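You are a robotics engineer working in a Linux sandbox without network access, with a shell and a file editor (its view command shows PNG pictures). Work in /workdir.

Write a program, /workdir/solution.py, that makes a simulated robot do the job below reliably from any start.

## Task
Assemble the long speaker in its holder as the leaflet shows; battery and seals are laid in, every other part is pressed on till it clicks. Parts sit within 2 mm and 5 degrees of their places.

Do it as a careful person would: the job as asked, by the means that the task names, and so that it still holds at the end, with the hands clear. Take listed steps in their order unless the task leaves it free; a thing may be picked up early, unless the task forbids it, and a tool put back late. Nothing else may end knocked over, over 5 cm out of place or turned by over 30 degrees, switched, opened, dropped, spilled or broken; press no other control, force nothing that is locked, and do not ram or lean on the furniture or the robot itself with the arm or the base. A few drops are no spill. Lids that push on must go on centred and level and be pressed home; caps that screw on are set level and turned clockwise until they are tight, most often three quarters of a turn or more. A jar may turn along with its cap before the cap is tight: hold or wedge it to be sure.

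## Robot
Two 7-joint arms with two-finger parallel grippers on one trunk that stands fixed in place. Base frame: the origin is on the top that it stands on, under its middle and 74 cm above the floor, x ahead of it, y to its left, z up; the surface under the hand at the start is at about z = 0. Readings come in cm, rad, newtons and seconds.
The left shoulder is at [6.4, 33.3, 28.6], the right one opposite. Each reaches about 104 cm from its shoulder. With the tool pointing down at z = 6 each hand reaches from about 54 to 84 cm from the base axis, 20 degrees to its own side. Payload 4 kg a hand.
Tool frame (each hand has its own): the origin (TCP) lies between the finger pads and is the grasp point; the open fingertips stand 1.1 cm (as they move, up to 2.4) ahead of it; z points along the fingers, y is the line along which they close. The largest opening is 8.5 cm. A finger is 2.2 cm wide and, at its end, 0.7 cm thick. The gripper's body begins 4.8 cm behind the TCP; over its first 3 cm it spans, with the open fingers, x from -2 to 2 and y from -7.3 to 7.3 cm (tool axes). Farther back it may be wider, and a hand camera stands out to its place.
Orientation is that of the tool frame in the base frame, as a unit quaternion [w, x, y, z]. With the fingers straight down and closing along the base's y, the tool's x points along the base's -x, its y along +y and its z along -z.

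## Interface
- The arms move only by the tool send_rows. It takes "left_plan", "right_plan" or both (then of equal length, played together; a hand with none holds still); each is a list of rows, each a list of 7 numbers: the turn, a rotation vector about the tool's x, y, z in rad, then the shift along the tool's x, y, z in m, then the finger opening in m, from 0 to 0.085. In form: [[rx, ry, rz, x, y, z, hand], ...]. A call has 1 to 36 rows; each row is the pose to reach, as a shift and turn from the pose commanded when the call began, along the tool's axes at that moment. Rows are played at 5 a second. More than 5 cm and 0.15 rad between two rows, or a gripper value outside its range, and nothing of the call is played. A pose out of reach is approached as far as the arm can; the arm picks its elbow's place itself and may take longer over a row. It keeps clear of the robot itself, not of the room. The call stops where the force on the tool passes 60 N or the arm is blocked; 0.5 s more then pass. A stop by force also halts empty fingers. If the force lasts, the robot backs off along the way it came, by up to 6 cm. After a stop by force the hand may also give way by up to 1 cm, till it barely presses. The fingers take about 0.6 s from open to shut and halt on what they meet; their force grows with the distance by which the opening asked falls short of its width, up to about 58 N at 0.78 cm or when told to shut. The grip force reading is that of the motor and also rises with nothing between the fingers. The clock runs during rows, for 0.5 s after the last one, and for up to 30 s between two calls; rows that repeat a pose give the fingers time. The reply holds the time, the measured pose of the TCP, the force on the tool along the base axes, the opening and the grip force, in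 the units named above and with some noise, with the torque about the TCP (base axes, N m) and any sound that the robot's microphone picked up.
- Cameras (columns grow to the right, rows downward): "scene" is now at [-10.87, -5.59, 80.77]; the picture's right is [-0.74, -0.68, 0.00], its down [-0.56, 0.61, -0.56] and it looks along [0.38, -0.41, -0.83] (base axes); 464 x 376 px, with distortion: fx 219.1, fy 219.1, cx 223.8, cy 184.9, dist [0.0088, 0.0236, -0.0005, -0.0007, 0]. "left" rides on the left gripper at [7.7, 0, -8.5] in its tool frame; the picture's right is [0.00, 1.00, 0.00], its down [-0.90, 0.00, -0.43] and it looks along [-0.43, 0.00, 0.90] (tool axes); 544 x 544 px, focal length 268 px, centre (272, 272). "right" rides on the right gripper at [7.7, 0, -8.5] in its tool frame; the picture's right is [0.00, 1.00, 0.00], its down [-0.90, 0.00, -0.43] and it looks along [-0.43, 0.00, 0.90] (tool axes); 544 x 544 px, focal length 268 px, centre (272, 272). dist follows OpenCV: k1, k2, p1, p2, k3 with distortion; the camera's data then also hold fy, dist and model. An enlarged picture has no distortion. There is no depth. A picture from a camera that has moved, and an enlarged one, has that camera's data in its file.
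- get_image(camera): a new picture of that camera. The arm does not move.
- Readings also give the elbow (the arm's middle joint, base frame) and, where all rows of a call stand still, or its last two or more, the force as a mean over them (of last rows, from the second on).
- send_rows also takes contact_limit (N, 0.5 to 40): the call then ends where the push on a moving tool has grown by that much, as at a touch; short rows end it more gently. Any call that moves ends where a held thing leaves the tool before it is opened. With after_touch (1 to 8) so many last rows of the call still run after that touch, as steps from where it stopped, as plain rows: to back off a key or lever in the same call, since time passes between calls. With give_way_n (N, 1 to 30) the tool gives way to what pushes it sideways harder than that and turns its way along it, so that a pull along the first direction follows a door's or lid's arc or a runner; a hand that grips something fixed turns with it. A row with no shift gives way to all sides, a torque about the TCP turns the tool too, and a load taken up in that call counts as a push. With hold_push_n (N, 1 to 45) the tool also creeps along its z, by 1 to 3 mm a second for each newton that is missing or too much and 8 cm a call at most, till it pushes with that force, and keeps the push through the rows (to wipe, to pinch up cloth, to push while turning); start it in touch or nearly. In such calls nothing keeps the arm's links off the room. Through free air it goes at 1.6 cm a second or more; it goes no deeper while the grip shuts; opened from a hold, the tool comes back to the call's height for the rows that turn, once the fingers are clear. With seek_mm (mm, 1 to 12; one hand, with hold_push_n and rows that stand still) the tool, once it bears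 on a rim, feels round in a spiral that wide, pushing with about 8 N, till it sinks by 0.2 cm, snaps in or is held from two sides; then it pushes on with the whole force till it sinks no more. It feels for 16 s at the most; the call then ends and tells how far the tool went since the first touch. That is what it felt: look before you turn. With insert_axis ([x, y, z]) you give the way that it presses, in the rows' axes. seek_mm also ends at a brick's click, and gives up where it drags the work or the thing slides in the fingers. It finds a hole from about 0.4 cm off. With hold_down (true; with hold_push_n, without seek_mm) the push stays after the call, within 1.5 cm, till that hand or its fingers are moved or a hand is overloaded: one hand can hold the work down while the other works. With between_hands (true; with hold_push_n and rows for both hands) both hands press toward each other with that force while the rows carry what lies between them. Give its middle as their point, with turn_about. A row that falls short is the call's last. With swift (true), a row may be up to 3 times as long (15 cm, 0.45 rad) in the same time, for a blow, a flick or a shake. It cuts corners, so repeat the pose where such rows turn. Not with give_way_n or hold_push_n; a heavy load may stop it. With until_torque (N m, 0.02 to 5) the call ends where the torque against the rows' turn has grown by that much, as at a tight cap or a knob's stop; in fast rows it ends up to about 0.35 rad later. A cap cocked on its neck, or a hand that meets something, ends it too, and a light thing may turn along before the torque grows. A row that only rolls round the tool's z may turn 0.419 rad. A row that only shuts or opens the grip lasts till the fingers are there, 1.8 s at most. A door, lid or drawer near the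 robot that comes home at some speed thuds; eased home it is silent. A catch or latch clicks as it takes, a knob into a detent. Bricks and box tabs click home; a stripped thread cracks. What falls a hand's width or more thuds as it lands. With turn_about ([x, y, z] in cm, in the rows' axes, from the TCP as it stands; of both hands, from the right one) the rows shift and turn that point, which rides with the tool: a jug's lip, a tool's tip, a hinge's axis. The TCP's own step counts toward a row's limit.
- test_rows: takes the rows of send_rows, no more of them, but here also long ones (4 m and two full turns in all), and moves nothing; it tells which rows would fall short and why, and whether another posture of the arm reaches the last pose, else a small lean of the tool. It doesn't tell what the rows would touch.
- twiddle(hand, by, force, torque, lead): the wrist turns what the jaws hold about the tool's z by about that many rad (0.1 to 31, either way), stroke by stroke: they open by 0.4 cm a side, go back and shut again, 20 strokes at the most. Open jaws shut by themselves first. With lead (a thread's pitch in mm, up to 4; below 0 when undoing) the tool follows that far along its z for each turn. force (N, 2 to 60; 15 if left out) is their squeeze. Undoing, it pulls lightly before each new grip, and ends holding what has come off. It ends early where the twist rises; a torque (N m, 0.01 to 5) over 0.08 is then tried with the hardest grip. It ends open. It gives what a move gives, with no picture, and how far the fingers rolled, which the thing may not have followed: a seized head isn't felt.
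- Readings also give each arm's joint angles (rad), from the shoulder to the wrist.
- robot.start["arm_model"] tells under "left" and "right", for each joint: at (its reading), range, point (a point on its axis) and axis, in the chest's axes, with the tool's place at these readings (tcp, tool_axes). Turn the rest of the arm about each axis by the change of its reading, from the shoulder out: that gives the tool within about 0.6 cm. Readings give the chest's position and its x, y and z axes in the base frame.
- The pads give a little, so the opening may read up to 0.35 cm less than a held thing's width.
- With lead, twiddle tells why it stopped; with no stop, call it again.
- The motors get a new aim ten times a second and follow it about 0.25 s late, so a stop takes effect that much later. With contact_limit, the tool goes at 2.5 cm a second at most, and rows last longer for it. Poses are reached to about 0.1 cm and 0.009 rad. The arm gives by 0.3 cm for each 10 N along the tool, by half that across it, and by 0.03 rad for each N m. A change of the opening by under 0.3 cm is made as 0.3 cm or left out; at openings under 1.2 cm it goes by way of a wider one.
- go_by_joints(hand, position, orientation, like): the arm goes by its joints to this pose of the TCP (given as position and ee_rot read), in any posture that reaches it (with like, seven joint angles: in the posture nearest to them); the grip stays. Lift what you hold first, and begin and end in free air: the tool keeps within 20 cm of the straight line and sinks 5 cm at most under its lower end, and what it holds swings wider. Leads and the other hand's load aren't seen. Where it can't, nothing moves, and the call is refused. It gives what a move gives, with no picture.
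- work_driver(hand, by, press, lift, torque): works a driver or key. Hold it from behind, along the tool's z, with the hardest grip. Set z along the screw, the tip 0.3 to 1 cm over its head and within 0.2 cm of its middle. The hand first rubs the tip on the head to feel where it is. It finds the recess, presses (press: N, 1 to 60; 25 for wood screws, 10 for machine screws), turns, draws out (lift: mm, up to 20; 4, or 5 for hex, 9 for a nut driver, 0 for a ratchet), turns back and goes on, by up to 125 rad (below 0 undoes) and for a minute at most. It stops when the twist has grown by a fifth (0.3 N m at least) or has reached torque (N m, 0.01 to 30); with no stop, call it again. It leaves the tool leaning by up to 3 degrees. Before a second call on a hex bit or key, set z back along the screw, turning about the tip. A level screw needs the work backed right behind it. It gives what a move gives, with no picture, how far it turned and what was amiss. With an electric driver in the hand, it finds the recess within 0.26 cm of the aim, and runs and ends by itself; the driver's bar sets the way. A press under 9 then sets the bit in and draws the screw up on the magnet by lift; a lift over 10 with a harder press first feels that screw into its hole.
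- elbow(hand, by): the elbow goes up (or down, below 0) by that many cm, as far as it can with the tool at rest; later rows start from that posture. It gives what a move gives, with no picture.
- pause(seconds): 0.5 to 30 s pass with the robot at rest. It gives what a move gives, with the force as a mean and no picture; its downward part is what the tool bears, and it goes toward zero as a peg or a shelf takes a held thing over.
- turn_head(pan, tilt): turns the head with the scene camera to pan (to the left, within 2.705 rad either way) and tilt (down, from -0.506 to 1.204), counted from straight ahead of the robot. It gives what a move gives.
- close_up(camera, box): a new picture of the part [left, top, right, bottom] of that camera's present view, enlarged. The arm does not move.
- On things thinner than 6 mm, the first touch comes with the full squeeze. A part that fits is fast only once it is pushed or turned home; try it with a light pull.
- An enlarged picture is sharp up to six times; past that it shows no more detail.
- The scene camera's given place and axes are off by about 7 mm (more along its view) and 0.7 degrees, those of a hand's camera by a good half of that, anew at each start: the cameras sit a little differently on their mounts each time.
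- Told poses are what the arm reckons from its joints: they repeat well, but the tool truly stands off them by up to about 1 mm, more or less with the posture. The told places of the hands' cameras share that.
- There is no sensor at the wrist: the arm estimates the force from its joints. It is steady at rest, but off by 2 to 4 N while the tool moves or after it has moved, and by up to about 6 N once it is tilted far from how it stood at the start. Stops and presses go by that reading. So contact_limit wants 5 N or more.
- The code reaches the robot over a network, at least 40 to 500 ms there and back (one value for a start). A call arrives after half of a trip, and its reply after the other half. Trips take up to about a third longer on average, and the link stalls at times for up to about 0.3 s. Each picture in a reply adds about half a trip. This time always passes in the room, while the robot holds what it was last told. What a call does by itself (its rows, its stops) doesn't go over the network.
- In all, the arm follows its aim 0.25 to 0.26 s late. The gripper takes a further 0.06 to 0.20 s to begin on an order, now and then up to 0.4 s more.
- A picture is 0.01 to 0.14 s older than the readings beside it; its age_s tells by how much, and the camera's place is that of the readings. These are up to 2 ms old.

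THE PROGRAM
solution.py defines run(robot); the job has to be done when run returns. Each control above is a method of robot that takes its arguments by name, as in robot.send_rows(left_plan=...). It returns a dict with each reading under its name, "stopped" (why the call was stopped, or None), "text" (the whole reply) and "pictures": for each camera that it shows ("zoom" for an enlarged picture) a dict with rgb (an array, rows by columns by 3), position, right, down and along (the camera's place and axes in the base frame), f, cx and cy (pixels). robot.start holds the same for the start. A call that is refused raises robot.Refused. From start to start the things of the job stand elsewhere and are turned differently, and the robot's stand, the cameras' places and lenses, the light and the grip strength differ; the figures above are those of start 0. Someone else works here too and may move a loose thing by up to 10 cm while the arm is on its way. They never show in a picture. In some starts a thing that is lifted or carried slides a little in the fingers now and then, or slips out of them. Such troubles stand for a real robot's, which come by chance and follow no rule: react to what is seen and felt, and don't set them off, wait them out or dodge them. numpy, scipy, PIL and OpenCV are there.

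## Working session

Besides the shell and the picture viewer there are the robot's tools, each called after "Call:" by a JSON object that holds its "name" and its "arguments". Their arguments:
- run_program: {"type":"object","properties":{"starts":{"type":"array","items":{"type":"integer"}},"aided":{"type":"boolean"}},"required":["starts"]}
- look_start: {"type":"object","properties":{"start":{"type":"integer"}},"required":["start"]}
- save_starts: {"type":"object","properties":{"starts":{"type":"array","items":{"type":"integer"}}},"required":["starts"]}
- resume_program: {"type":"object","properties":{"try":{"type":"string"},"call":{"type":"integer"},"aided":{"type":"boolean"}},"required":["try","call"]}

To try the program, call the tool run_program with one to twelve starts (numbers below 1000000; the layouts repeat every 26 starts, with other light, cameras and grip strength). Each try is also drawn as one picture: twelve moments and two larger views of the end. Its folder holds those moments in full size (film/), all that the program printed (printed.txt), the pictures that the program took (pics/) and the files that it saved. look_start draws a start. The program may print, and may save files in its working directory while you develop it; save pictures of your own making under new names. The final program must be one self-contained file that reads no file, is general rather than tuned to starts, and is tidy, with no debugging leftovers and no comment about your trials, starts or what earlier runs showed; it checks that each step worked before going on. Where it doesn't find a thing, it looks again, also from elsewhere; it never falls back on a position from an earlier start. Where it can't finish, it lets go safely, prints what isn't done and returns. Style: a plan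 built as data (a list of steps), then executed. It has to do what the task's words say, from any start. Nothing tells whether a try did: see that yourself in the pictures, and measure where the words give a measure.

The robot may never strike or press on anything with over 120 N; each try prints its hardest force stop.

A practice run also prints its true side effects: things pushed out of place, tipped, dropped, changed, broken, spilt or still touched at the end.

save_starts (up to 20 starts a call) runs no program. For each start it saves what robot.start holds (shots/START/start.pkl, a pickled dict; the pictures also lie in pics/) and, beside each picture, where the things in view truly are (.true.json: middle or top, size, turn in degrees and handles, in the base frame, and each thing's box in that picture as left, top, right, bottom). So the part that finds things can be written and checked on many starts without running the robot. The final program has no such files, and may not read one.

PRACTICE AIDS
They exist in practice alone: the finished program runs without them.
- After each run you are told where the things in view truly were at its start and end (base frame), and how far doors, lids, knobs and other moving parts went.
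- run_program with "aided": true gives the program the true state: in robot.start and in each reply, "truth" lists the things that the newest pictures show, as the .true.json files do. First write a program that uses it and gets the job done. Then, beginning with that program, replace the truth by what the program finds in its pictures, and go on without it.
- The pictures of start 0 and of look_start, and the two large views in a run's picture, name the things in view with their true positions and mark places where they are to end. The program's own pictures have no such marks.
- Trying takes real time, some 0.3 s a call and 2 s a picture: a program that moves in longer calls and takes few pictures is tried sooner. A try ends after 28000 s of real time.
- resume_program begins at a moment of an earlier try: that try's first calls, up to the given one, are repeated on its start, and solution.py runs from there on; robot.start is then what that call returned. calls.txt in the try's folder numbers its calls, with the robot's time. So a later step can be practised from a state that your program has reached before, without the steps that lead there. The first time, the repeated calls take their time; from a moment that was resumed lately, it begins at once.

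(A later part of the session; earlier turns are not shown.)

```bash
cd /workdir && cat src/c_vision.py
```

```text
# ---------------------------------------------------------------- fitting shapes to pictures

def camera_pose(picture):
    left, _, right = np.linalg.svd(np.c_[picture["right"], picture["down"], picture["along"]])
    return pose(picture["position"], left @ right)


class View:
    """A picture with its camera's pose, and the known (shape, frame) pairs that may hide things in it."""

    def __init__(self, picture, camera, known=()):
        self.rgb, self.camera, self.known, self.mask = picture["rgb"], camera, list(known), None
        self.eye, self.size = camera[:3, 3], np.array(self.rgb.shape[1::-1])
        self.focal, self.centre = picture["f"], np.array([picture["cx"], picture["cy"]]) - 0.5
        self.tone = np.log(cv2.GaussianBlur(self.rgb.astype(np.float32), (0, 0), 0.8) + 20)

    def among(self, things):
        """The same view with more things known."""
        view = copy(self)
        view.known, view.mask = self.known + list(things), None
        return view

    def depth(self, points):
        return np.maximum((points - self.eye) @ self.camera[:3, 2], 1e-3)

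    def project(self, points):
        return self.centre + self.focal * ((points - self.eye) @ self.camera[:3, :2]) / self.depth(points)[..., None]

    def shows(self, points):
        pixels = self.project(points)
        seen = ((pixels > 4) & (pixels < self.size - 5)).all(1)
        for shape, frame in self.known:
            back = inverse(frame)
            seen[seen] = ~shape.hides(carry(back, self.eye), carry(back, points[seen]), 0.06)
        return seen

    def edges(self, shape, frame):
        """The shape's visible edge points, their pixels and the edges' normals in the picture."""
        points, directions = shape.edges_seen(carry(inverse(frame), self.eye))
        points, directions = carry(frame, points), directions @ frame[:3, :3].T
        seen = self.shows(points)
        points, pixels = points[seen], self.project(points[seen])
        tangents = unit(self.project(points + 1e-3 * directions[seen]) - pixels)
        return points, pixels, tangents[:, ::-1] * (-1, 1)

    def unexplained(self, pixels):
        """Which of the pixels are away from the edges of the known things."""
        if self.mask is None:
            self.mask = np.ones(self.tone.shape[:2], np.float32)
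            for shape, frame in self.known:
                points = carry(frame, shape.sketch.edges_seen(carry(inverse(frame), self.eye))[0])
                points = points[self.shows(points + 0.2 * unit(self.eye - points))]
                for pixel, depth in zip(np.rint(self.project(points)).astype(int).tolist(), self.depth(points)):
                    cv2.circle(self.mask, pixel, round(0.16 * self.focal / depth), 0, -1)
        return sample(self.mask, pixels) > 0.5

    def support(self, shape, frame):
        """The normals of the shape's unexplained edge points, how well each is borne out, and their share of all."""
        points, pixels, normals = self.edges(shape, frame)
        fresh = self.unexplained(pixels[None])[0] if len(points) else []
        if sum(fresh) < 6:
            return np.zeros((0, 2)), np.zeros(0), 0.0
        weights = self.nearest_edges(pixels[fresh], normals[fresh], max(0.02 * self.focal / np.median(self.depth(points)), 1))[1]
        return normals[fresh], 3 * weights / (1 + 2 * weights), sum(fresh) / len(shape.edges_seen(carry(inverse(frame), self.eye))[0])

    def evidence(self, shape, frame):
        """How much of the shape the unexplained edges bear out, from 0 to 1, in the direction where that is least."""
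        normals, weights, share = self.support(shape, frame)
        expected = normals.T @ normals + 0.03 * max(len(normals), 1) * np.eye(2)
        return np.linalg.eigvals(np.linalg.solve(expected, (normals.T * weights) @ normals)).real.min() * min(share / 0.6, 1)

    def spot_behind(self, pixel):
        """Where the line of sight through a pixel meets the table or a known thing."""
        ray = self.camera[:3, :3] @ np.r_[(pixel - self.centre) / self.focal, 1]
        points = np.linspace(self.eye, self.eye + ray * self.eye[2] / max(-ray[2], 0.2), 200)[10:]
        inside = np.any([shape.distance(carry(inverse(frame), points)) < 0.2 for shape, frame in self.known], axis=0)
        return points[inside.argmax() if inside.any() else -1]

    def points_at(self, height):
        """For each pixel, the point at that height on its line of sight."""
        pixels = np.stack(np.meshgrid(*map(np.arange, self.size)), axis=-1)
        rays = (pixels - self.centre) / self.focal @ self.camera[:3, :2].T + self.camera[:3, 2]
        return self.eye + rays * (height - self.eye[2]) / rays[..., 2:]

    def apart(self, shape, first, second):
        """How far apart the shape looks in two frames."""
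        points = [carry(frame, shape.corners) for frame in (first, second)]
        pixels = np.linalg.norm(self.project(points[0]) - self.project(points[1]), axis=1)
        return (pixels * self.depth(points[0])).mean() / self.focal

    def nearest_edges(self, pixels, normals, reach):
        """For each pixel, the way along its normal to the likeliest edge, and that edge's weight."""
        span = int(3 * reach) + 3
        steps = np.arange(-span, span + 0.1, 0.5)
        line = pixels[:, None] + steps[:, None] * normals[:, None]
        aside = normals[:, None, ::-1] * (-1, 1)
        profile = np.mean([sample(self.tone, line + k * aside) for k in range(-2, 3)], axis=0)
        slope, steps = np.linalg.norm(profile[:, 4:] - profile[:, :-4], axis=2) / 2, steps[3:-3]
        before, here, after = slope[:, :-2], slope[:, 1:-1], slope[:, 2:]
        weight = (here >= before) * (here > after) * (here > 0.012) * here / (here + 0.06)
        weight = weight * np.exp(-steps ** 2 / (2 * reach ** 2))
        best = np.arange(len(pixels)), weight.argmax(1)
        bend = np.minimum(before[best] - 2 * here[best] + after[best], -1e-9)
        return steps[best[1]] + 0.5 * np.clip(0.5 * (before[best] - after[best]) / bend, -1, 1), weight[best]

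    def agreement(self, shape, frame, pivot, steps, grain):
        """How well the shape's edges lie along those in the picture after each of the pivot's steps."""
        points, _, normals = self.edges(shape, frame)
        if len(points) < 3:
            return np.zeros(len(steps))
        few = slice(None, None, len(points) // 160 + 1)
        local, blur = carry(inverse(pivot), points[few]), grain * self.focal / np.median(self.depth(points))
        moved = carry(pivot, local @ Rotation.from_rotvec(steps[:, 3:]).as_matrix().transpose(0, 2, 1) + steps[:, None, :3])
        pixels = self.project(moved).clip(0, self.size - 1)
        low, high = np.maximum(pixels.min((0, 1)) - 8, 0).astype(int), (pixels.max((0, 1)) + 8).astype(int)
        field = cv2.GaussianBlur(edge_field(self.tone[low[1]:high[1], low[0]:high[0]]), (0, 0), max(blur, 0.5))
        return (sample(field, pixels - low) * doubled(normals[few])).sum(2).mean(1)


def sample(image, pixels):
    return cv2.remap(image, pixels.astype(np.float32), None, cv2.INTER_LINEAR, borderMode=cv2.BORDER_REPLICATE)


def doubled(directions):
    """Directions in a plane with their angles doubled, so that opposite ones are the same."""
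    x, y = directions[..., 0], directions[..., 1]
    return np.stack([x * x - y * y, 2 * x * y], axis=-1)


def edge_field(tone):
    """For each pixel, the doubled normal of the edge through it, as long as the edge is clear (up to 1)."""
    slopes = np.stack([cv2.Sobel(tone, cv2.CV_32F, *order, scale=1 / 8) for order in ((1, 0), (0, 1))], axis=-1)
    strength = np.sqrt((slopes ** 2).sum((2, 3)))
    return doubled(slopes).sum(2) / (strength * (strength + 0.08) + 1e-9)[..., None]


@dataclass
class Fit:
    frame: np.ndarray
    match: float


SCATTER = np.random.default_rng(0).normal(size=(5000, 6))


def find(views, shape, frame, leeway, pivot=None, grain=0.06):
    """The best fit from the frame itself and from the likeliest of many poses round it."""
    pivot = frame if pivot is None else pivot
    steps, starts = SCATTER * leeway, [np.zeros(6)]
    scores = sum(view.agreement(shape, frame, pivot, steps, grain) for view in views)
    for _ in range(3):
        starts.append(steps[scores.argmax()])
        scores[np.linalg.norm((steps - starts[-1]) * (1, 1, 1, 3, 3, 3), axis=1) < 3 * grain] = -1
    return max((fit(views, shape, frame, leeway, pivot, 2 * grain, start) for start in starts), key=lambda found: found.match)


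def fit(views, shape, frame, leeway, pivot=None, reach=0.15, step=(0, 0, 0, 0, 0, 0)):
    """Moves the frame, beginning with the step, till the shape's edges lie on those in the views.

    The leeway tells how far it is likely to move along and about the pivot's axes.
    """
    pivot = frame if pivot is None else pivot
    held, stiffness = inverse(pivot) @ frame, np.diag(1 / np.maximum(leeway, 1e-5) ** 2)
    step, match = np.array(step, float), 0.0
    for width in np.geomspace(reach, 0.02, 5).tolist() + [0.02]:
        now = pivot @ nudge(step)
        rows = np.vstack([edge_rows(view, shape, now @ held, now, width) for view in views])
        if len(rows) < 12:
            return Fit(frame, 0.0)
        slopes, gaps, scales, weights = rows[:, :6], rows[:, 6], rows[:, 7], rows[:, 8]
        change = np.zeros(6)
        for _ in range(4):
            trust = weights / (1 + ((gaps - slopes @ change) / scales) ** 2) * 40 / len(rows) / (scales / 2) ** 2
            change = np.linalg.solve((slopes.T * trust) @ slopes + stiffness, (slopes.T * trust) @ gaps - stiffness @ step)
        step, match = step + change, weights.mean()
    return Fit(pivot @ nudge(step) @ held, match)


def edge_rows(view, shape, frame, pivot, width):
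    """For each edge point: its slopes by a step of the pivot, its gap, the gap's scale and a weight."""
    points, pixels, normals = view.edges(shape, frame)
    if len(points) < 3:
        return np.zeros((0, 9))
    pixel_size = view.depth(points) / view.focal
    reach = max(width / np.median(pixel_size), 1.0)
    gaps, weights = view.nearest_edges(pixels, normals, reach)
    outward = ((pixels - view.centre) * normals).sum(1) / view.focal
    slopes = np.c_[normals, -outward] @ view.camera[:3, :3].T @ pivot[:3, :3]
    return np.c_[slopes, np.cross(carry(inverse(pivot), points), slopes), gaps * pixel_size, reach * pixel_size, weights]
```

```bash
cd /workdir && cat src/d_arms.py src/e_room.py
```

```text
# ---------------------------------------------------------------- the arms

UPPER_ARM, FOREARM, WRIST_TO_TOOL = 42.08, 31.43, 30.95
SHOULDER = {"left": np.array([6.0, 33.0, 28.58]), "right": np.array([6.0, -33.0, 28.58])}
JOINT_SIGNS = {"left": np.array([-1, 1, 1, 1, 1, 1, 1]), "right": np.array([1, 1, -1, 1, -1, 1, -1])}
JOINT_LOW = np.array([-2.6, -0.25, 0, 0.3, -2.0, 0.2, -np.pi])
JOINT_HIGH = np.array([2.6, 1.6, 0, 2.5, 2.0, 1.95, np.pi])
HALF_TURN = np.diag([-1.0, -1.0, 1.0])
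GIVE = np.array([0.015, 0.015, 0.03])


class Trouble(Exception):
    """A step did not go as it should."""


class OutOfReach(Trouble):
    """The arm could not follow a move in the posture that it had."""


def joints_for(side, tool):
    """The joint angles for a tool pose, with the elbow up; the arm is stretched where the pose is too far."""
    wrist = tool[:3, 3] - WRIST_TO_TOOL * tool[:3, 2] - SHOULDER[side]
    bend = np.clip((wrist @ wrist - UPPER_ARM ** 2 - FOREARM ** 2) / (2 * UPPER_ARM * FOREARM), -1, 1)
    elbow, swing = np.arccos(bend), np.arctan2(wrist[1], wrist[0])
    lift = np.arctan2(np.hypot(*wrist[:2]), wrist[2]) - np.arctan2(FOREARM * np.sin(elbow), UPPER_ARM + FOREARM * bend)
    rest = (turn("z", swing) @ turn("y", lift + elbow)).T @ tool[:3, :3] @ HALF_TURN
    return np.array([swing, lift, 0, elbow, np.arctan2(rest[1, 2], rest[0, 2]), np.arccos(np.clip(rest[2, 2], -1, 1)),
                     np.arctan2(rest[2, 1], -rest[2, 0])])


def tool_at(side, joints):
    swing, lift, _, elbow = joints[:4]
    upper, fore = turn("z", swing) @ turn("y", lift), turn("z", swing) @ turn("y", lift + elbow)
    axes = fore @ turn("z", joints[4]) @ turn("y", joints[5]) @ turn("z", joints[6]) @ HALF_TURN
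    return pose(SHOULDER[side] + UPPER_ARM * upper[:, 2] + FOREARM * fore[:, 2] + WRIST_TO_TOOL * axes[:, 2], axes)


def arm_balls(side, joints):
    """Balls that cover the upper arm and the forearm."""
    swing = turn("z", joints[0])
    elbow = SHOULDER[side] + UPPER_ARM * swing @ turn("y", joints[1])[:, 2]
    wrist = elbow + FOREARM * swing @ turn("y", joints[1] + joints[3])[:, 2]
    centres = np.vstack([np.linspace(SHOULDER[side], elbow, 6)[2:], np.linspace(elbow, wrist, 5)[1:]])
    return np.c_[centres, np.full(len(centres), 6.0)]


def reaches(side, tool, count=7):
    joints = joints_for(side, tool)
    return ((JOINT_LOW <= joints) & (joints <= JOINT_HIGH))[:count].all()


def between(start, end, stride, swing=0.12):
    """Poses along the straight way from start to end, the end among them."""
    step = step_of(inverse(start) @ end)
    count = int(max(np.linalg.norm(step[:3]) / stride, np.linalg.norm(step[3:]) / swing)) + 1
    return [start @ nudge(step * (k + 1) / count) for k in range(count)]


class Hand:
    """One arm with its gripper and camera; held is the pose, in the tool's frame, of the part that it holds."""

    def __init__(self, robot, side):
        self.robot, self.side = robot, side
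        self.mount_error, self.offset = None, np.zeros(3)
        self.opening, self.clicks = WIDE_OPEN, 0
        self.part, self.held = None, None
        self.read(robot.start)
        self.aim = self.reading

    @property
    def pose(self):
        return shifted(self.reading, self.offset)

    def read(self, reply):
        axes = Rotation.from_quat(np.roll(reply[self.side + "_ee_rot"], -1)).as_matrix()
        self.reading = pose(reply[self.side + "_position"], axes)
        self.force = np.array(reply[self.side + "_wrist_force"])
        self.width = reply[self.side + "_width"]
        self.joints = reply[self.side + "_joint angles"] * JOINT_SIGNS[self.side]
        self.stopped = reply["stopped"]
        self.listen(reply)

    def listen(self, reply):
        self.clicks += "snap" in (reply.get("heard") or "")

    def feel_part(self):
        """Keeps track of the held part, and notices its loss."""
        if self.part:
            self.part.frame = self.pose @ self.held
            if self.width < self.opening + 0.12 or "left the tool" in (self.stopped or ""):
                self.part.lost, self.part = True, None
                raise Trouble("it is not between the fingers")

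    def play(self, poses, loaded=False, **options):
        """Sends the tool through the poses in one call; tells why it was stopped, if it was."""
        goals = [shifted(goal, -self.offset) for goal in poses]
        steps = [step_of(inverse(self.aim) @ goal) for goal in goals]
        rows = [[*step[3:].tolist(), *(step[:3] / 100).tolist(), self.opening / 100] for step in steps]
        try:
            self.read(self.robot.send_rows(**{self.side + "_plan": rows}, **options))
        except self.robot.Refused as refusal:
            raise Trouble(f"a move of the {self.side} hand was refused: {refusal}") from None
        lag = self.reading[:3, 3] - goals[-1][:3, 3]
        if loaded and not self.stopped:
            self.aim = goals[-1]
        elif self.stopped or np.linalg.norm(lag) > 0.4:
            self.aim = shifted(self.reading, -GIVE * self.force)
        elif np.linalg.norm(self.force) < 5:
            self.aim = shifted(pose(goals[-1][:3, 3], self.reading[:3, :3]), 0.35 * lag)
        else:
            self.aim = goals[-1]
        self.feel_part()
        return self.stopped

    def follow(self, waypoints, stride=3.0, **options):
        """Sends the tool along straight lines; a repeated waypoint is a rest."""
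        poses = [shifted(self.aim, self.offset)]
        for waypoint in waypoints:
            poses += between(poses[-1], waypoint, stride)
        for chunk in (poses[first:first + 22] for first in range(1, len(poses), 22)):
            if self.play(chunk, **options) or np.linalg.norm(self.pose[:3, 3] - chunk[-1][:3, 3]) > 0.8:
                return self.stopped or "it fell short"
        return None

    def go(self, *waypoints, stride=3.0, **options):
        """A move that has to arrive."""
        stopped = self.follow([*waypoints, waypoints[-1]], stride, **options)
        if stopped:
            raise (Trouble if self.stopped else OutOfReach)(f"the {self.side} hand did not arrive: {stopped}")

    def swing_to(self, joints):
        """Goes by the joints, which also puts the elbow up; tells whether the arm was willing to."""
        goal = tool_at(self.side, joints)
        orientation = np.roll(Rotation.from_matrix(goal[:3, :3]).as_quat(), 1).tolist()
        try:
            self.read(self.robot.go_by_joints(hand=self.side, position=goal[:3, 3].tolist(), orientation=orientation,
                                              like=(joints * JOINT_SIGNS[self.side]).tolist()))
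        except self.robot.Refused:
            return False
        self.aim = self.reading if self.stopped else pose(goal[:3, 3], self.reading[:3, :3])
        self.feel_part()
        if self.stopped:
            raise Trouble(f"the {self.side} hand did not arrive: {self.stopped}")
        return True

    def lift_elbow(self):
        """Puts the elbow up again where it has drifted aside."""
        if abs(self.joints[2]) > 0.5:
            try:
                self.read(self.robot.elbow(hand=self.side, by=15))
            except self.robot.Refused:
                return
            self.feel_part()

    def winding(self):
        """The whole turns that the last joint has made."""
        return 2 * np.pi * round((self.joints[6] - joints_for(self.side, self.pose)[6]) / (2 * np.pi))

    def rise(self, height, stride=1.5):
        self.go(shifted(self.pose, height * UP), stride=stride)

    def press(self, force, depth):
        """Presses straight down till a click, the force or the depth is reached, and lets up again."""
        start, rest, clicks = self.pose, self.force.clip(-2, 2), self.clicks
        lead, give = np.zeros(3), 0.035
        for _ in range(8):
            missing = force * UP + rest - self.force
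            if self.clicks > clicks or missing[2] < 3 or start[2, 3] - self.pose[2, 3] > depth:
                break
            lead -= missing.clip(-14, 14) * (0.015, 0.015, 0.9 * give)
            if self.play([shifted(start, lead)] * 2, loaded=True):
                break
            give = np.clip((self.pose[2, 3] - start[2, 3] - lead[2]) / max(self.force[2] - rest[2], 3), 0.03, 0.1)
        self.play([at_height(start, self.pose[2, 3] + 0.05)] * 2)

    def set_opening(self, opening):
        self.opening = float(np.clip(opening, 0, WIDE_OPEN))
        self.play([shifted(self.aim, self.offset)] * 2)

    def picture(self, box):
        reply = self.robot.close_up(camera=self.side, box=[float(edge) for edge in box])
        self.listen(reply)
        return reply["pictures"]["zoom"]

    def box_round(self, points):
        """The square part of the camera's view that holds the points."""
        seen = carry(inverse(self.pose @ MOUNT @ self.mount_error), points)
        pixels = np.clip(272 + 267.9 * seen[:, :2] / np.maximum(seen[:, 2:], 1), 0, 544)
        half = np.clip(np.ptp(pixels, axis=0).max() / 2 + 8, 46, 272)
        middle = np.clip((pixels.min(0) + pixels.max(0)) / 2, half, 544 - half)
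        return np.r_[middle - half, middle + half]

    def view_of(self, picture):
        camera = camera_pose(picture)
        tool = camera @ inverse(MOUNT)
        self.offset = tool[:3, 3] - self.reading[:3, 3]
        return View(picture, camera @ self.mount_error, [(gripper_shape(round(self.width, 1)), tool)])

    def look_at(self, shape, frame, margin, things=()):
        """An enlarged view of a shape and of a margin round it."""
        points = carry(frame, shape.corners + margin * np.sign(shape.corners - shape.middle) * (1, 1, 0))
        return self.view_of(self.picture(self.box_round(points))).among(things)

    def look_round(self):
        """The camera's whole view, put together from four enlarged pictures."""
        tiles = [[self.picture((x, y, x + 272, y + 272)) for x in (0, 272)] for y in (0, 272)]
        whole = np.vstack([np.hstack([tile["rgb"] for tile in row]) for row in tiles])
        return self.view_of({**tiles[0][0], "rgb": whole})

    def calibrate(self):
        """Finds how the camera really sits, from the edges of the open fingers."""
        boxes = ((40, 270, 230, 460), (314, 270, 504, 460), (182, 364, 362, 544))
        views = [View(self.picture(box), MOUNT) for box in boxes]
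        rough = find(views, FingerEdges(), np.eye(4), (0.45, 0.45, 0.7, 0.004, 0.004, 0.005), MOUNT, 0.1).frame
        best = find(views, FingerEdges(), rough, (0.15, 0.15, 0.2, 0.006, 0.006, 0.006), rough @ MOUNT, 0.05)
        if best.match < 0.6:
            raise Trouble(f"the {self.side} camera does not see its fingers well")
        self.mount_error = inverse(best.frame @ MOUNT) @ MOUNT


# ---------------------------------------------------------------- keeping clear of things

TRUNK = Shape(50.0, *(rod(x, y, 12.2, 0, 33) for x, y, _ in SHOULDER.values()), rod(0, 0, 11.8, 0, 8),
              Block(-2, 0, 19.4, 6.4, 6.5, 11.5), Block(-1.5, 0, 7, 4, 11, 35), Block(-6, 0, 10, 4, 35, 65),
              Block(-10, 0, 22, 22, 65, 95))
IDLE_ARM = Shape(50.0, rod(0, 0, 14.8, 22, 76))
# The walls, the shelf and the neighbouring job, in the holder's frame.
SURROUNDINGS = Shape(50.0, Block(81.5, 0, 40, 200, 0, 200), Block(0, 64.5, 300, 40, 0, 200), Block(42, -79, 80, 80, 0, 200),
                     Block(-39.7, 7.5, 20, 28, 0, 5), Block(-31.2, 7.5, 1.5, 21, 0, 14.8), Block(-85, 10, 80, 40, 0, 12),
                     Block(-80, 34, 90, 22, 0, 33))
LEAFLET = Shape(0.6, Block(0, 0, 42, 30.6, -0.6, 0, edges="top"))
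LEAFLET_SLANT = np.radians(60)
DETOURS = (0, 0.6, 1.5, 2.2, 3, 4, 5, -2, 6, 7.5, -4, 10, -7, 14, -10, 18, 23, 28, 34)


def leaflet_frame(foot):
    """The leaflet's pose from that of the middle of its lower edge."""
    slant = Rotation.from_euler("x", LEAFLET_SLANT).as_matrix()
    return foot @ pose(slant @ (0, 15.3, 0), slant)


def clearance(balls, things):
    """The least distance from the balls (x, y, z, radius) to any of the (shape, frame) pairs, up to 3 cm."""
    least = 3.0
    for shape, frame in things:
        centres = carry(inverse(frame), balls[:, :3])
        near = np.maximum(shape.low - centres, centres - shape.high).max(1) < balls[:, 3] + least
        if near.any():
            least = min(least, (shape.distance(centres[near]) - balls[near, 3]).min())
    return least


def placed(frame, balls):
    return np.c_[carry(frame, balls[:, :3]), balls[:, 3]]


def room_for(side, tool, balls, things):
    """The clearance of the hand's balls and of its arm at a tool pose."""
    idle = IDLE_ARM, pose(SHOULDER[side] * (1, -1, 0))
    return clearance(np.vstack([placed(tool, balls), arm_balls(side, joints_for(side, tool))]), [idle, *things])


def as_balls(points, radius=0.0):
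    return np.c_[points, np.full(len(points), radius)]


@cache
def balls_of(shape):
    """Points all over a shape's bounding box, as balls."""
    return as_balls(grid(shape.low, shape.high, 1.5))


def bottom(tool, balls):
    return (placed(tool, balls) @ (0, 0, 1, -1)).min()


def lifted(side, tool, balls, things, floor):
    """The tool pose raised till the hand is over the floor, or as far towards that as there is room."""
    needed = min(room_for(side, tool, balls, things), 1.0) - 0.2
    while bottom(tool, balls) < floor:
        higher = shifted(tool, 1.5 * UP)
        if not reaches(side, higher, 6) or room_for(side, higher, balls, things) < needed:
            break
        tool = higher
    return tool


def postures(stops, stride):
    """Joint angles along straight lines through the stops, the first one left out."""
    return [joints for first, last in zip(stops, stops[1:])
            for joints in np.linspace(first, last, int(np.abs(last - first)[:6].max() / stride) + 2)[1:]]


def bends(first, last):
    """Lists of postures to pass between two others: none, then ever wider and higher ones."""
    yield []
    chance = np.random.default_rng(0)
    for size in np.linspace(0.1, 1, 150):
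        for count in (1, 2):
            on_line = first + np.sort(chance.random((count, 1)), axis=0) * (last - first)
            aside = chance.normal((0, -0.5, 0, 0, 0, 0.3, 0), (0.4, 0.4, 0, 0.6, 0.3, 0.4, 0.5), (count, 7))
            yield list(np.clip(on_line + size * aside, np.r_[JOINT_LOW[:6], -9], np.r_[JOINT_HIGH[:6], 9]))


def swing_route(hand, goal, balls, things, floor):
    """A tool pose over the hand, and postures from there to over the goal; none where there is no way."""
    ends = [lifted(hand.side, tool, balls, things, floor) for tool in (hand.pose, goal)]
    first, last = (joints_for(hand.side, tool) for tool in ends)
    first[6] += hand.winding()
    lowest = min(floor - 1, *(bottom(tool, balls) - 0.5 for tool in ends))
    spare = [room_for(hand.side, tool, balls, things) - 0.2 for tool in ends]

    def clear(joints):
        tool = tool_at(hand.side, joints)
        needed = min(2.0, *(room + 3 * np.abs(joints - end)[:6].max() for room, end in zip(spare, (first, last))))
        return bottom(tool, balls) > lowest and room_for(hand.side, tool, balls, things) > needed

    for stops in ([first, *between_ends, last] for between_ends in bends(first, last)):
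        if all(clear(joints) for count in (5, 50) for a, b in zip(stops, stops[1:]) for joints in np.linspace(a, b, count)):
            return ends[0], postures(stops, 0.9)
    return ends[0], []


def safe_height(side, tool, balls, things, floor, margin, detours):
    """The tool pose moved up or down as little as it takes to be in reach and clear of everything, if it can be."""
    lowest = floor + tool[2, 3] - bottom(tool, balls)
    for change in detours:
        there = at_height(tool, max(lowest, tool[2, 3]) + change)
        if there[2, 3] >= lowest and reaches(side, there, 6) and room_for(side, there, balls, things) > margin:
            return there
    return None


def courses(hand, goal):
    """Lists of tool poses from the hand to the goal: the straight one, then ever longer ones with a bend."""
    start, joints = hand.pose, joints_for(hand.side, goal) - joints_for(hand.side, hand.pose)
    spin = joints[0] - joints[6] + hand.winding()
    spin += (yaw_of(goal) - yaw_of(start) - spin + np.pi) % (2 * np.pi) - np.pi
    tilt = step_of(inverse(start) @ pose(start[:3, 3], turn("z", -spin) @ goal[:3, :3]))
    height = min(start[2, 3], goal[2, 3])
    first, last = np.r_[start[:2, 3], 0], np.r_[goal[:2, 3], 1]
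    strides = np.array([2, 2, 0.1 / max(abs(spin), np.linalg.norm(tilt), 0.01)])

    def through(*stops):
        marks = [a + (b - a) * share for a, b in zip(stops, stops[1:])
                 for share in np.linspace(0, 1, int(np.abs((b - a) / strides).max()) + 1, endpoint=False)]
        return [flat_pose(x, y, height, spin * share) @ pose(axes=start[:3, :3]) @ nudge(tilt * share)
                for x, y, share in [*marks, last]]

    yield through(first, last)
    bends = [np.array([x, y]) for x in range(12, 53, 8) for y in range(-72, 73, 8)]
    bends.sort(key=lambda bend: np.linalg.norm(bend - first[:2]) ** 2 + np.linalg.norm(bend - last[:2]) ** 2)
    for bend in bends[:50]:
        yield through(first, np.r_[bend, 0.5], last)
        yield through(first, np.r_[bend, 0], np.r_[bend, 1], last)


def route(hand, goal, balls, things, floor):
    """Tool poses from over the hand to over the goal, each at a safe height; none where there is no way."""
    for (margin, detours), course in product(((0.8, DETOURS[:11]), (0.8, DETOURS), (0.1, DETOURS)), courses(hand, goal)):
        way = list(takewhile(lambda tool: tool is not None,
                             (safe_height(hand.side, tool, balls, things, floor, margin, detours) for tool in course)))
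        if len(way) == len(course):
            return [at_height(tool, max(near[2, 3] for near in way[max(k - 2, 0):k + 3])) for k, tool in enumerate(way)]
    return []


# ---------------------------------------------------------------- choosing how to hold a part

LEANS = np.radians([0, 5, -5, 10, -10, 15, -15, 20, -20, 25, -25, 30, -30, 35, 40, 45, 50])
HOVER = 4.5
APPROACH = 0.7
PAD = grid(np.array([-1.1, 0, -2]), np.array([1.1, 0, 0]), 0.05)


@dataclass(frozen=True, eq=False)
class Hold:
    """One way to hold a part: the hand, the grip, the lean about the closing line and the tool's pose in the part's frame."""
    side: str
    grip: Grip
    lean: float
    tool: np.ndarray

    @property
    def cost(self):
        return (self.lean / (0.2 if self.lean > 0 else 0.15)) ** 2 + self.grip.cost

    def resembles(self, other):
        return other is not None and self.side == other.side and np.abs(self.tool - other.tool).max() < 0.25


def tool_on(grip, flip, lean):
    """The tool's pose in a grip, with the camera on one side or, if flipped, on the other."""
    axes = turn("z", grip.direction + (np.pi / 2 if flip else -np.pi / 2)) @ DOWN @ turn("y", lean)
    pad = (PAD + tip_ahead(grip.width) * UP) @ axes.T
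    height = grip.low - pad[:, 2].min()
    patch = pad[pad[:, 2] + height <= grip.high].mean(0)
    return pose((grip.x - patch[0], grip.y - patch[1], height), axes)


@cache
def holds_of(kind, grips):
    return [Hold(side, grip, lean, tool_on(grip, flip, lean)) for lean in LEANS for side in SHOULDER for grip in grips
            if grip.leans[0] <= abs(lean) <= grip.leans[1]
            for flip in (False, True) if not flip or grip.x or grip.y or kind.turns == 1]


def twins(kind, frame):
    """The frames in which the part looks as it does in this one."""
    return [frame @ flat_pose(0, 0, 0, 2 * np.pi * k / kind.turns) for k in range(kind.turns)]


def turned_over(kind, frame):
    return turned_about(frame, kind.shape.middle, np.pi * frame[:3, 0])


def ways_up(kind, frame):
    return [frame, turned_over(kind, frame)] if kind.reversible else [frame]


def twin_like(kind, frame, other):
    """Of all the frames in which the part looks as in this one, the one that is turned most like the other."""
    frame = max(ways_up(kind, frame), key=lambda way: way[:3, 2] @ other[:3, 2])
    axes, step = frame[:3, :3].T @ other[:3, :3], 1e-6 if kind.turns == ROUND else 2 * np.pi / kind.turns
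    return frame @ flat_pose(0, 0, 0, step * round(np.arctan2(axes[1, 0] - axes[0, 1], axes[0, 0] + axes[1, 1]) / step))


def grip_on(skin, low, aside):
    """A grip along x on a skin's points, down to a height and aside of the origin; none where it would not hold."""
    under = skin[(np.abs(skin[:, 1] - aside) < 1.15) & (skin[:, 2] > low - 0.05)]
    inner = under[(np.abs(under[:, 1] - aside) < 0.85) & (under[:, 2] > low + 0.27)]
    if len(inner) < 8 or not np.ptp(under[:, 0]) - 0.15 < np.ptp(inner[:, 0]) < WIDE_OPEN - APPROACH:
        return None
    patches = [inner[side * inner[:, 0] > (side * inner[:, 0]).max() - 0.07, 1:] for side in BOTH]
    start, end = np.max([patch.min(0) for patch in patches], 0), np.min([patch.max(0) for patch in patches], 0)
    width, (y, height) = np.ptp(inner[:, 0]), (start + end) / 2
    skew = np.linalg.norm(np.maximum(start - end, 0)) / max(width, 0.1)
    cost = 25 * skew + 12 * max(0.8 - (max(end[1], height) - low), 0) + 0.5 * abs(y) + 1.5 * abs(y - aside)
    return None if skew > 0.6 else Grip(inner[:, 0].min() + width / 2, ALONG, round(width, 1), low, max(end[1], height),
                                        seats=False, y=aside, cost=cost)


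def grabs(kind, frame):
    """Holds by which a part can be taken however it lies: a ring by its wall, the others by opposite sides."""
    shape = kind.shape
    if kind is SEAL:
        holds = [replace(hold, tool=twin @ hold.tool) for hold in holds_of(kind, kind.grips) for twin in twins(kind, np.eye(4))]
        return [hold for hold in holds if (frame @ hold.tool)[2, 2] < -0.7]
    level = facing(frame[:3, 2])[:, 1] if kind.turns == ROUND else frame[:3, np.abs(frame[2, :3]).argmin()]
    holds = []
    for yaw in np.arctan2(level[1], level[0]) + np.arange(0, np.pi, np.pi / 12):
        base = inverse(frame) @ flat_pose(*carry(frame, shape.middle)[:2], 0, yaw)
        skin = carry(inverse(base), shape.skin)
        lows = np.linspace(skin[:, 2].min() + 0.05, skin[:, 2].max() - 0.45, 4)
        grips = (grip_on(skin, low, share * shape.radius) for low in lows for share in (0, 0.3, -0.3, 0.6, -0.6))
        for grip, flip, lean in product(filter(None, grips), (False, True), LEANS[np.r_[0, 3:17]]):
            holds += [Hold(side, grip, lean, base @ tool_on(grip, flip, lean)) for side in SHOULDER]
    return holds


def straddles(kind, frame, hold):
    """Whether the open fingers come down clear of the part itself."""
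    balls = placed(frame @ hold.tool, gripper_balls(round(hold.grip.width + APPROACH, 2)))
    return clearance(np.vstack([balls + (0, 0, height, 0) for height in (0, 0.3, 0.7)]), [(kind.shape, frame)]) > 0.15


def turned_up(kind, frame, hold):
    """The part's frame after the hold has turned it as far towards upright as the hand can lean."""
    def turned(way):
        axis, up = (frame @ hold.tool)[:3, 1], way[:3, 2]
        angle = (np.arctan2(np.cross(up, UP) @ axis, up[2] - (up @ axis) * axis[2]) + 2.2) % (2 * np.pi) - 2.2
        return nudge(np.r_[0, 0, 0, axis * np.clip(angle, -0.66 - hold.lean, 1.19 - hold.lean)]) @ frame

    return min(map(turned, ways_up(kind, frame)), key=lambda result: lean_of(kind, result))


def lean_of(kind, frame):
    """How far the part is from upright."""
    return min(tilt_of(frame), np.pi - tilt_of(frame)) if kind.reversible else tilt_of(frame)


def landing(kind, frame, hold):
    """The part's frame, turned as it is, over the origin and as low as the table lets the hold go; and its drop."""
    frame = shifted(frame, -np.r_[carry(frame, kind.shape.middle)[:2], carry(frame, kind.shape.skin)[:, 2].min()])
    drop = -min(0, *(bottom(frame @ hold.tool, gripper_balls(round(hold.grip.width + more, 2))) for more in (0, 1.0)))
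    return shifted(frame, drop * UP), drop


def strain(side, tool, opening, things, needed):
    """How awkward it is to bring the tool straight down to a pose; infinite where it cannot be done."""
    path = [shifted(tool, height * UP) for height in (0, HOVER + 2, 1.2, 3)]
    if not all(reaches(side, there) for there in path[:2]):
        return np.inf
    balls, room = gripper_balls(round(opening, 2)), 3.0
    for there in path:
        room = min(room, room_for(side, there, balls, things))
        if room < needed or bottom(there, balls) < -0.1:
            return np.inf
    joints, wrist_room = joints_for(side, tool), room_for(side, path[1], balls[balls[:, 3] > 2.5], things)
    return (2 * max(0.6 - room, 0) + 40 * max(min(needed + 0.4, 0.1) - room, 0) + 0.7 * (3 - wrist_room)
            + 2 * max(abs(joints[6]) - 2, 0) ** 2 + 6 * max(0.8 - joints[3], 0) + 5 * max(abs(joints[0]) - 1.7, 0))


def best_twin(hold, frames, opening, things, needed, wrist=None):
    """The strain and the frame of the handiest of a part's twin frames, for the last joint at that angle if given."""
    costs = [strain(hold.side, frame @ hold.tool, opening, things, needed)
             + (0 if wrist is None else 0.3 * abs(joints_for(hold.side, frame @ hold.tool)[6] - wrist)) for frame in frames]
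    return min(costs), frames[int(np.argmin(costs))]
```

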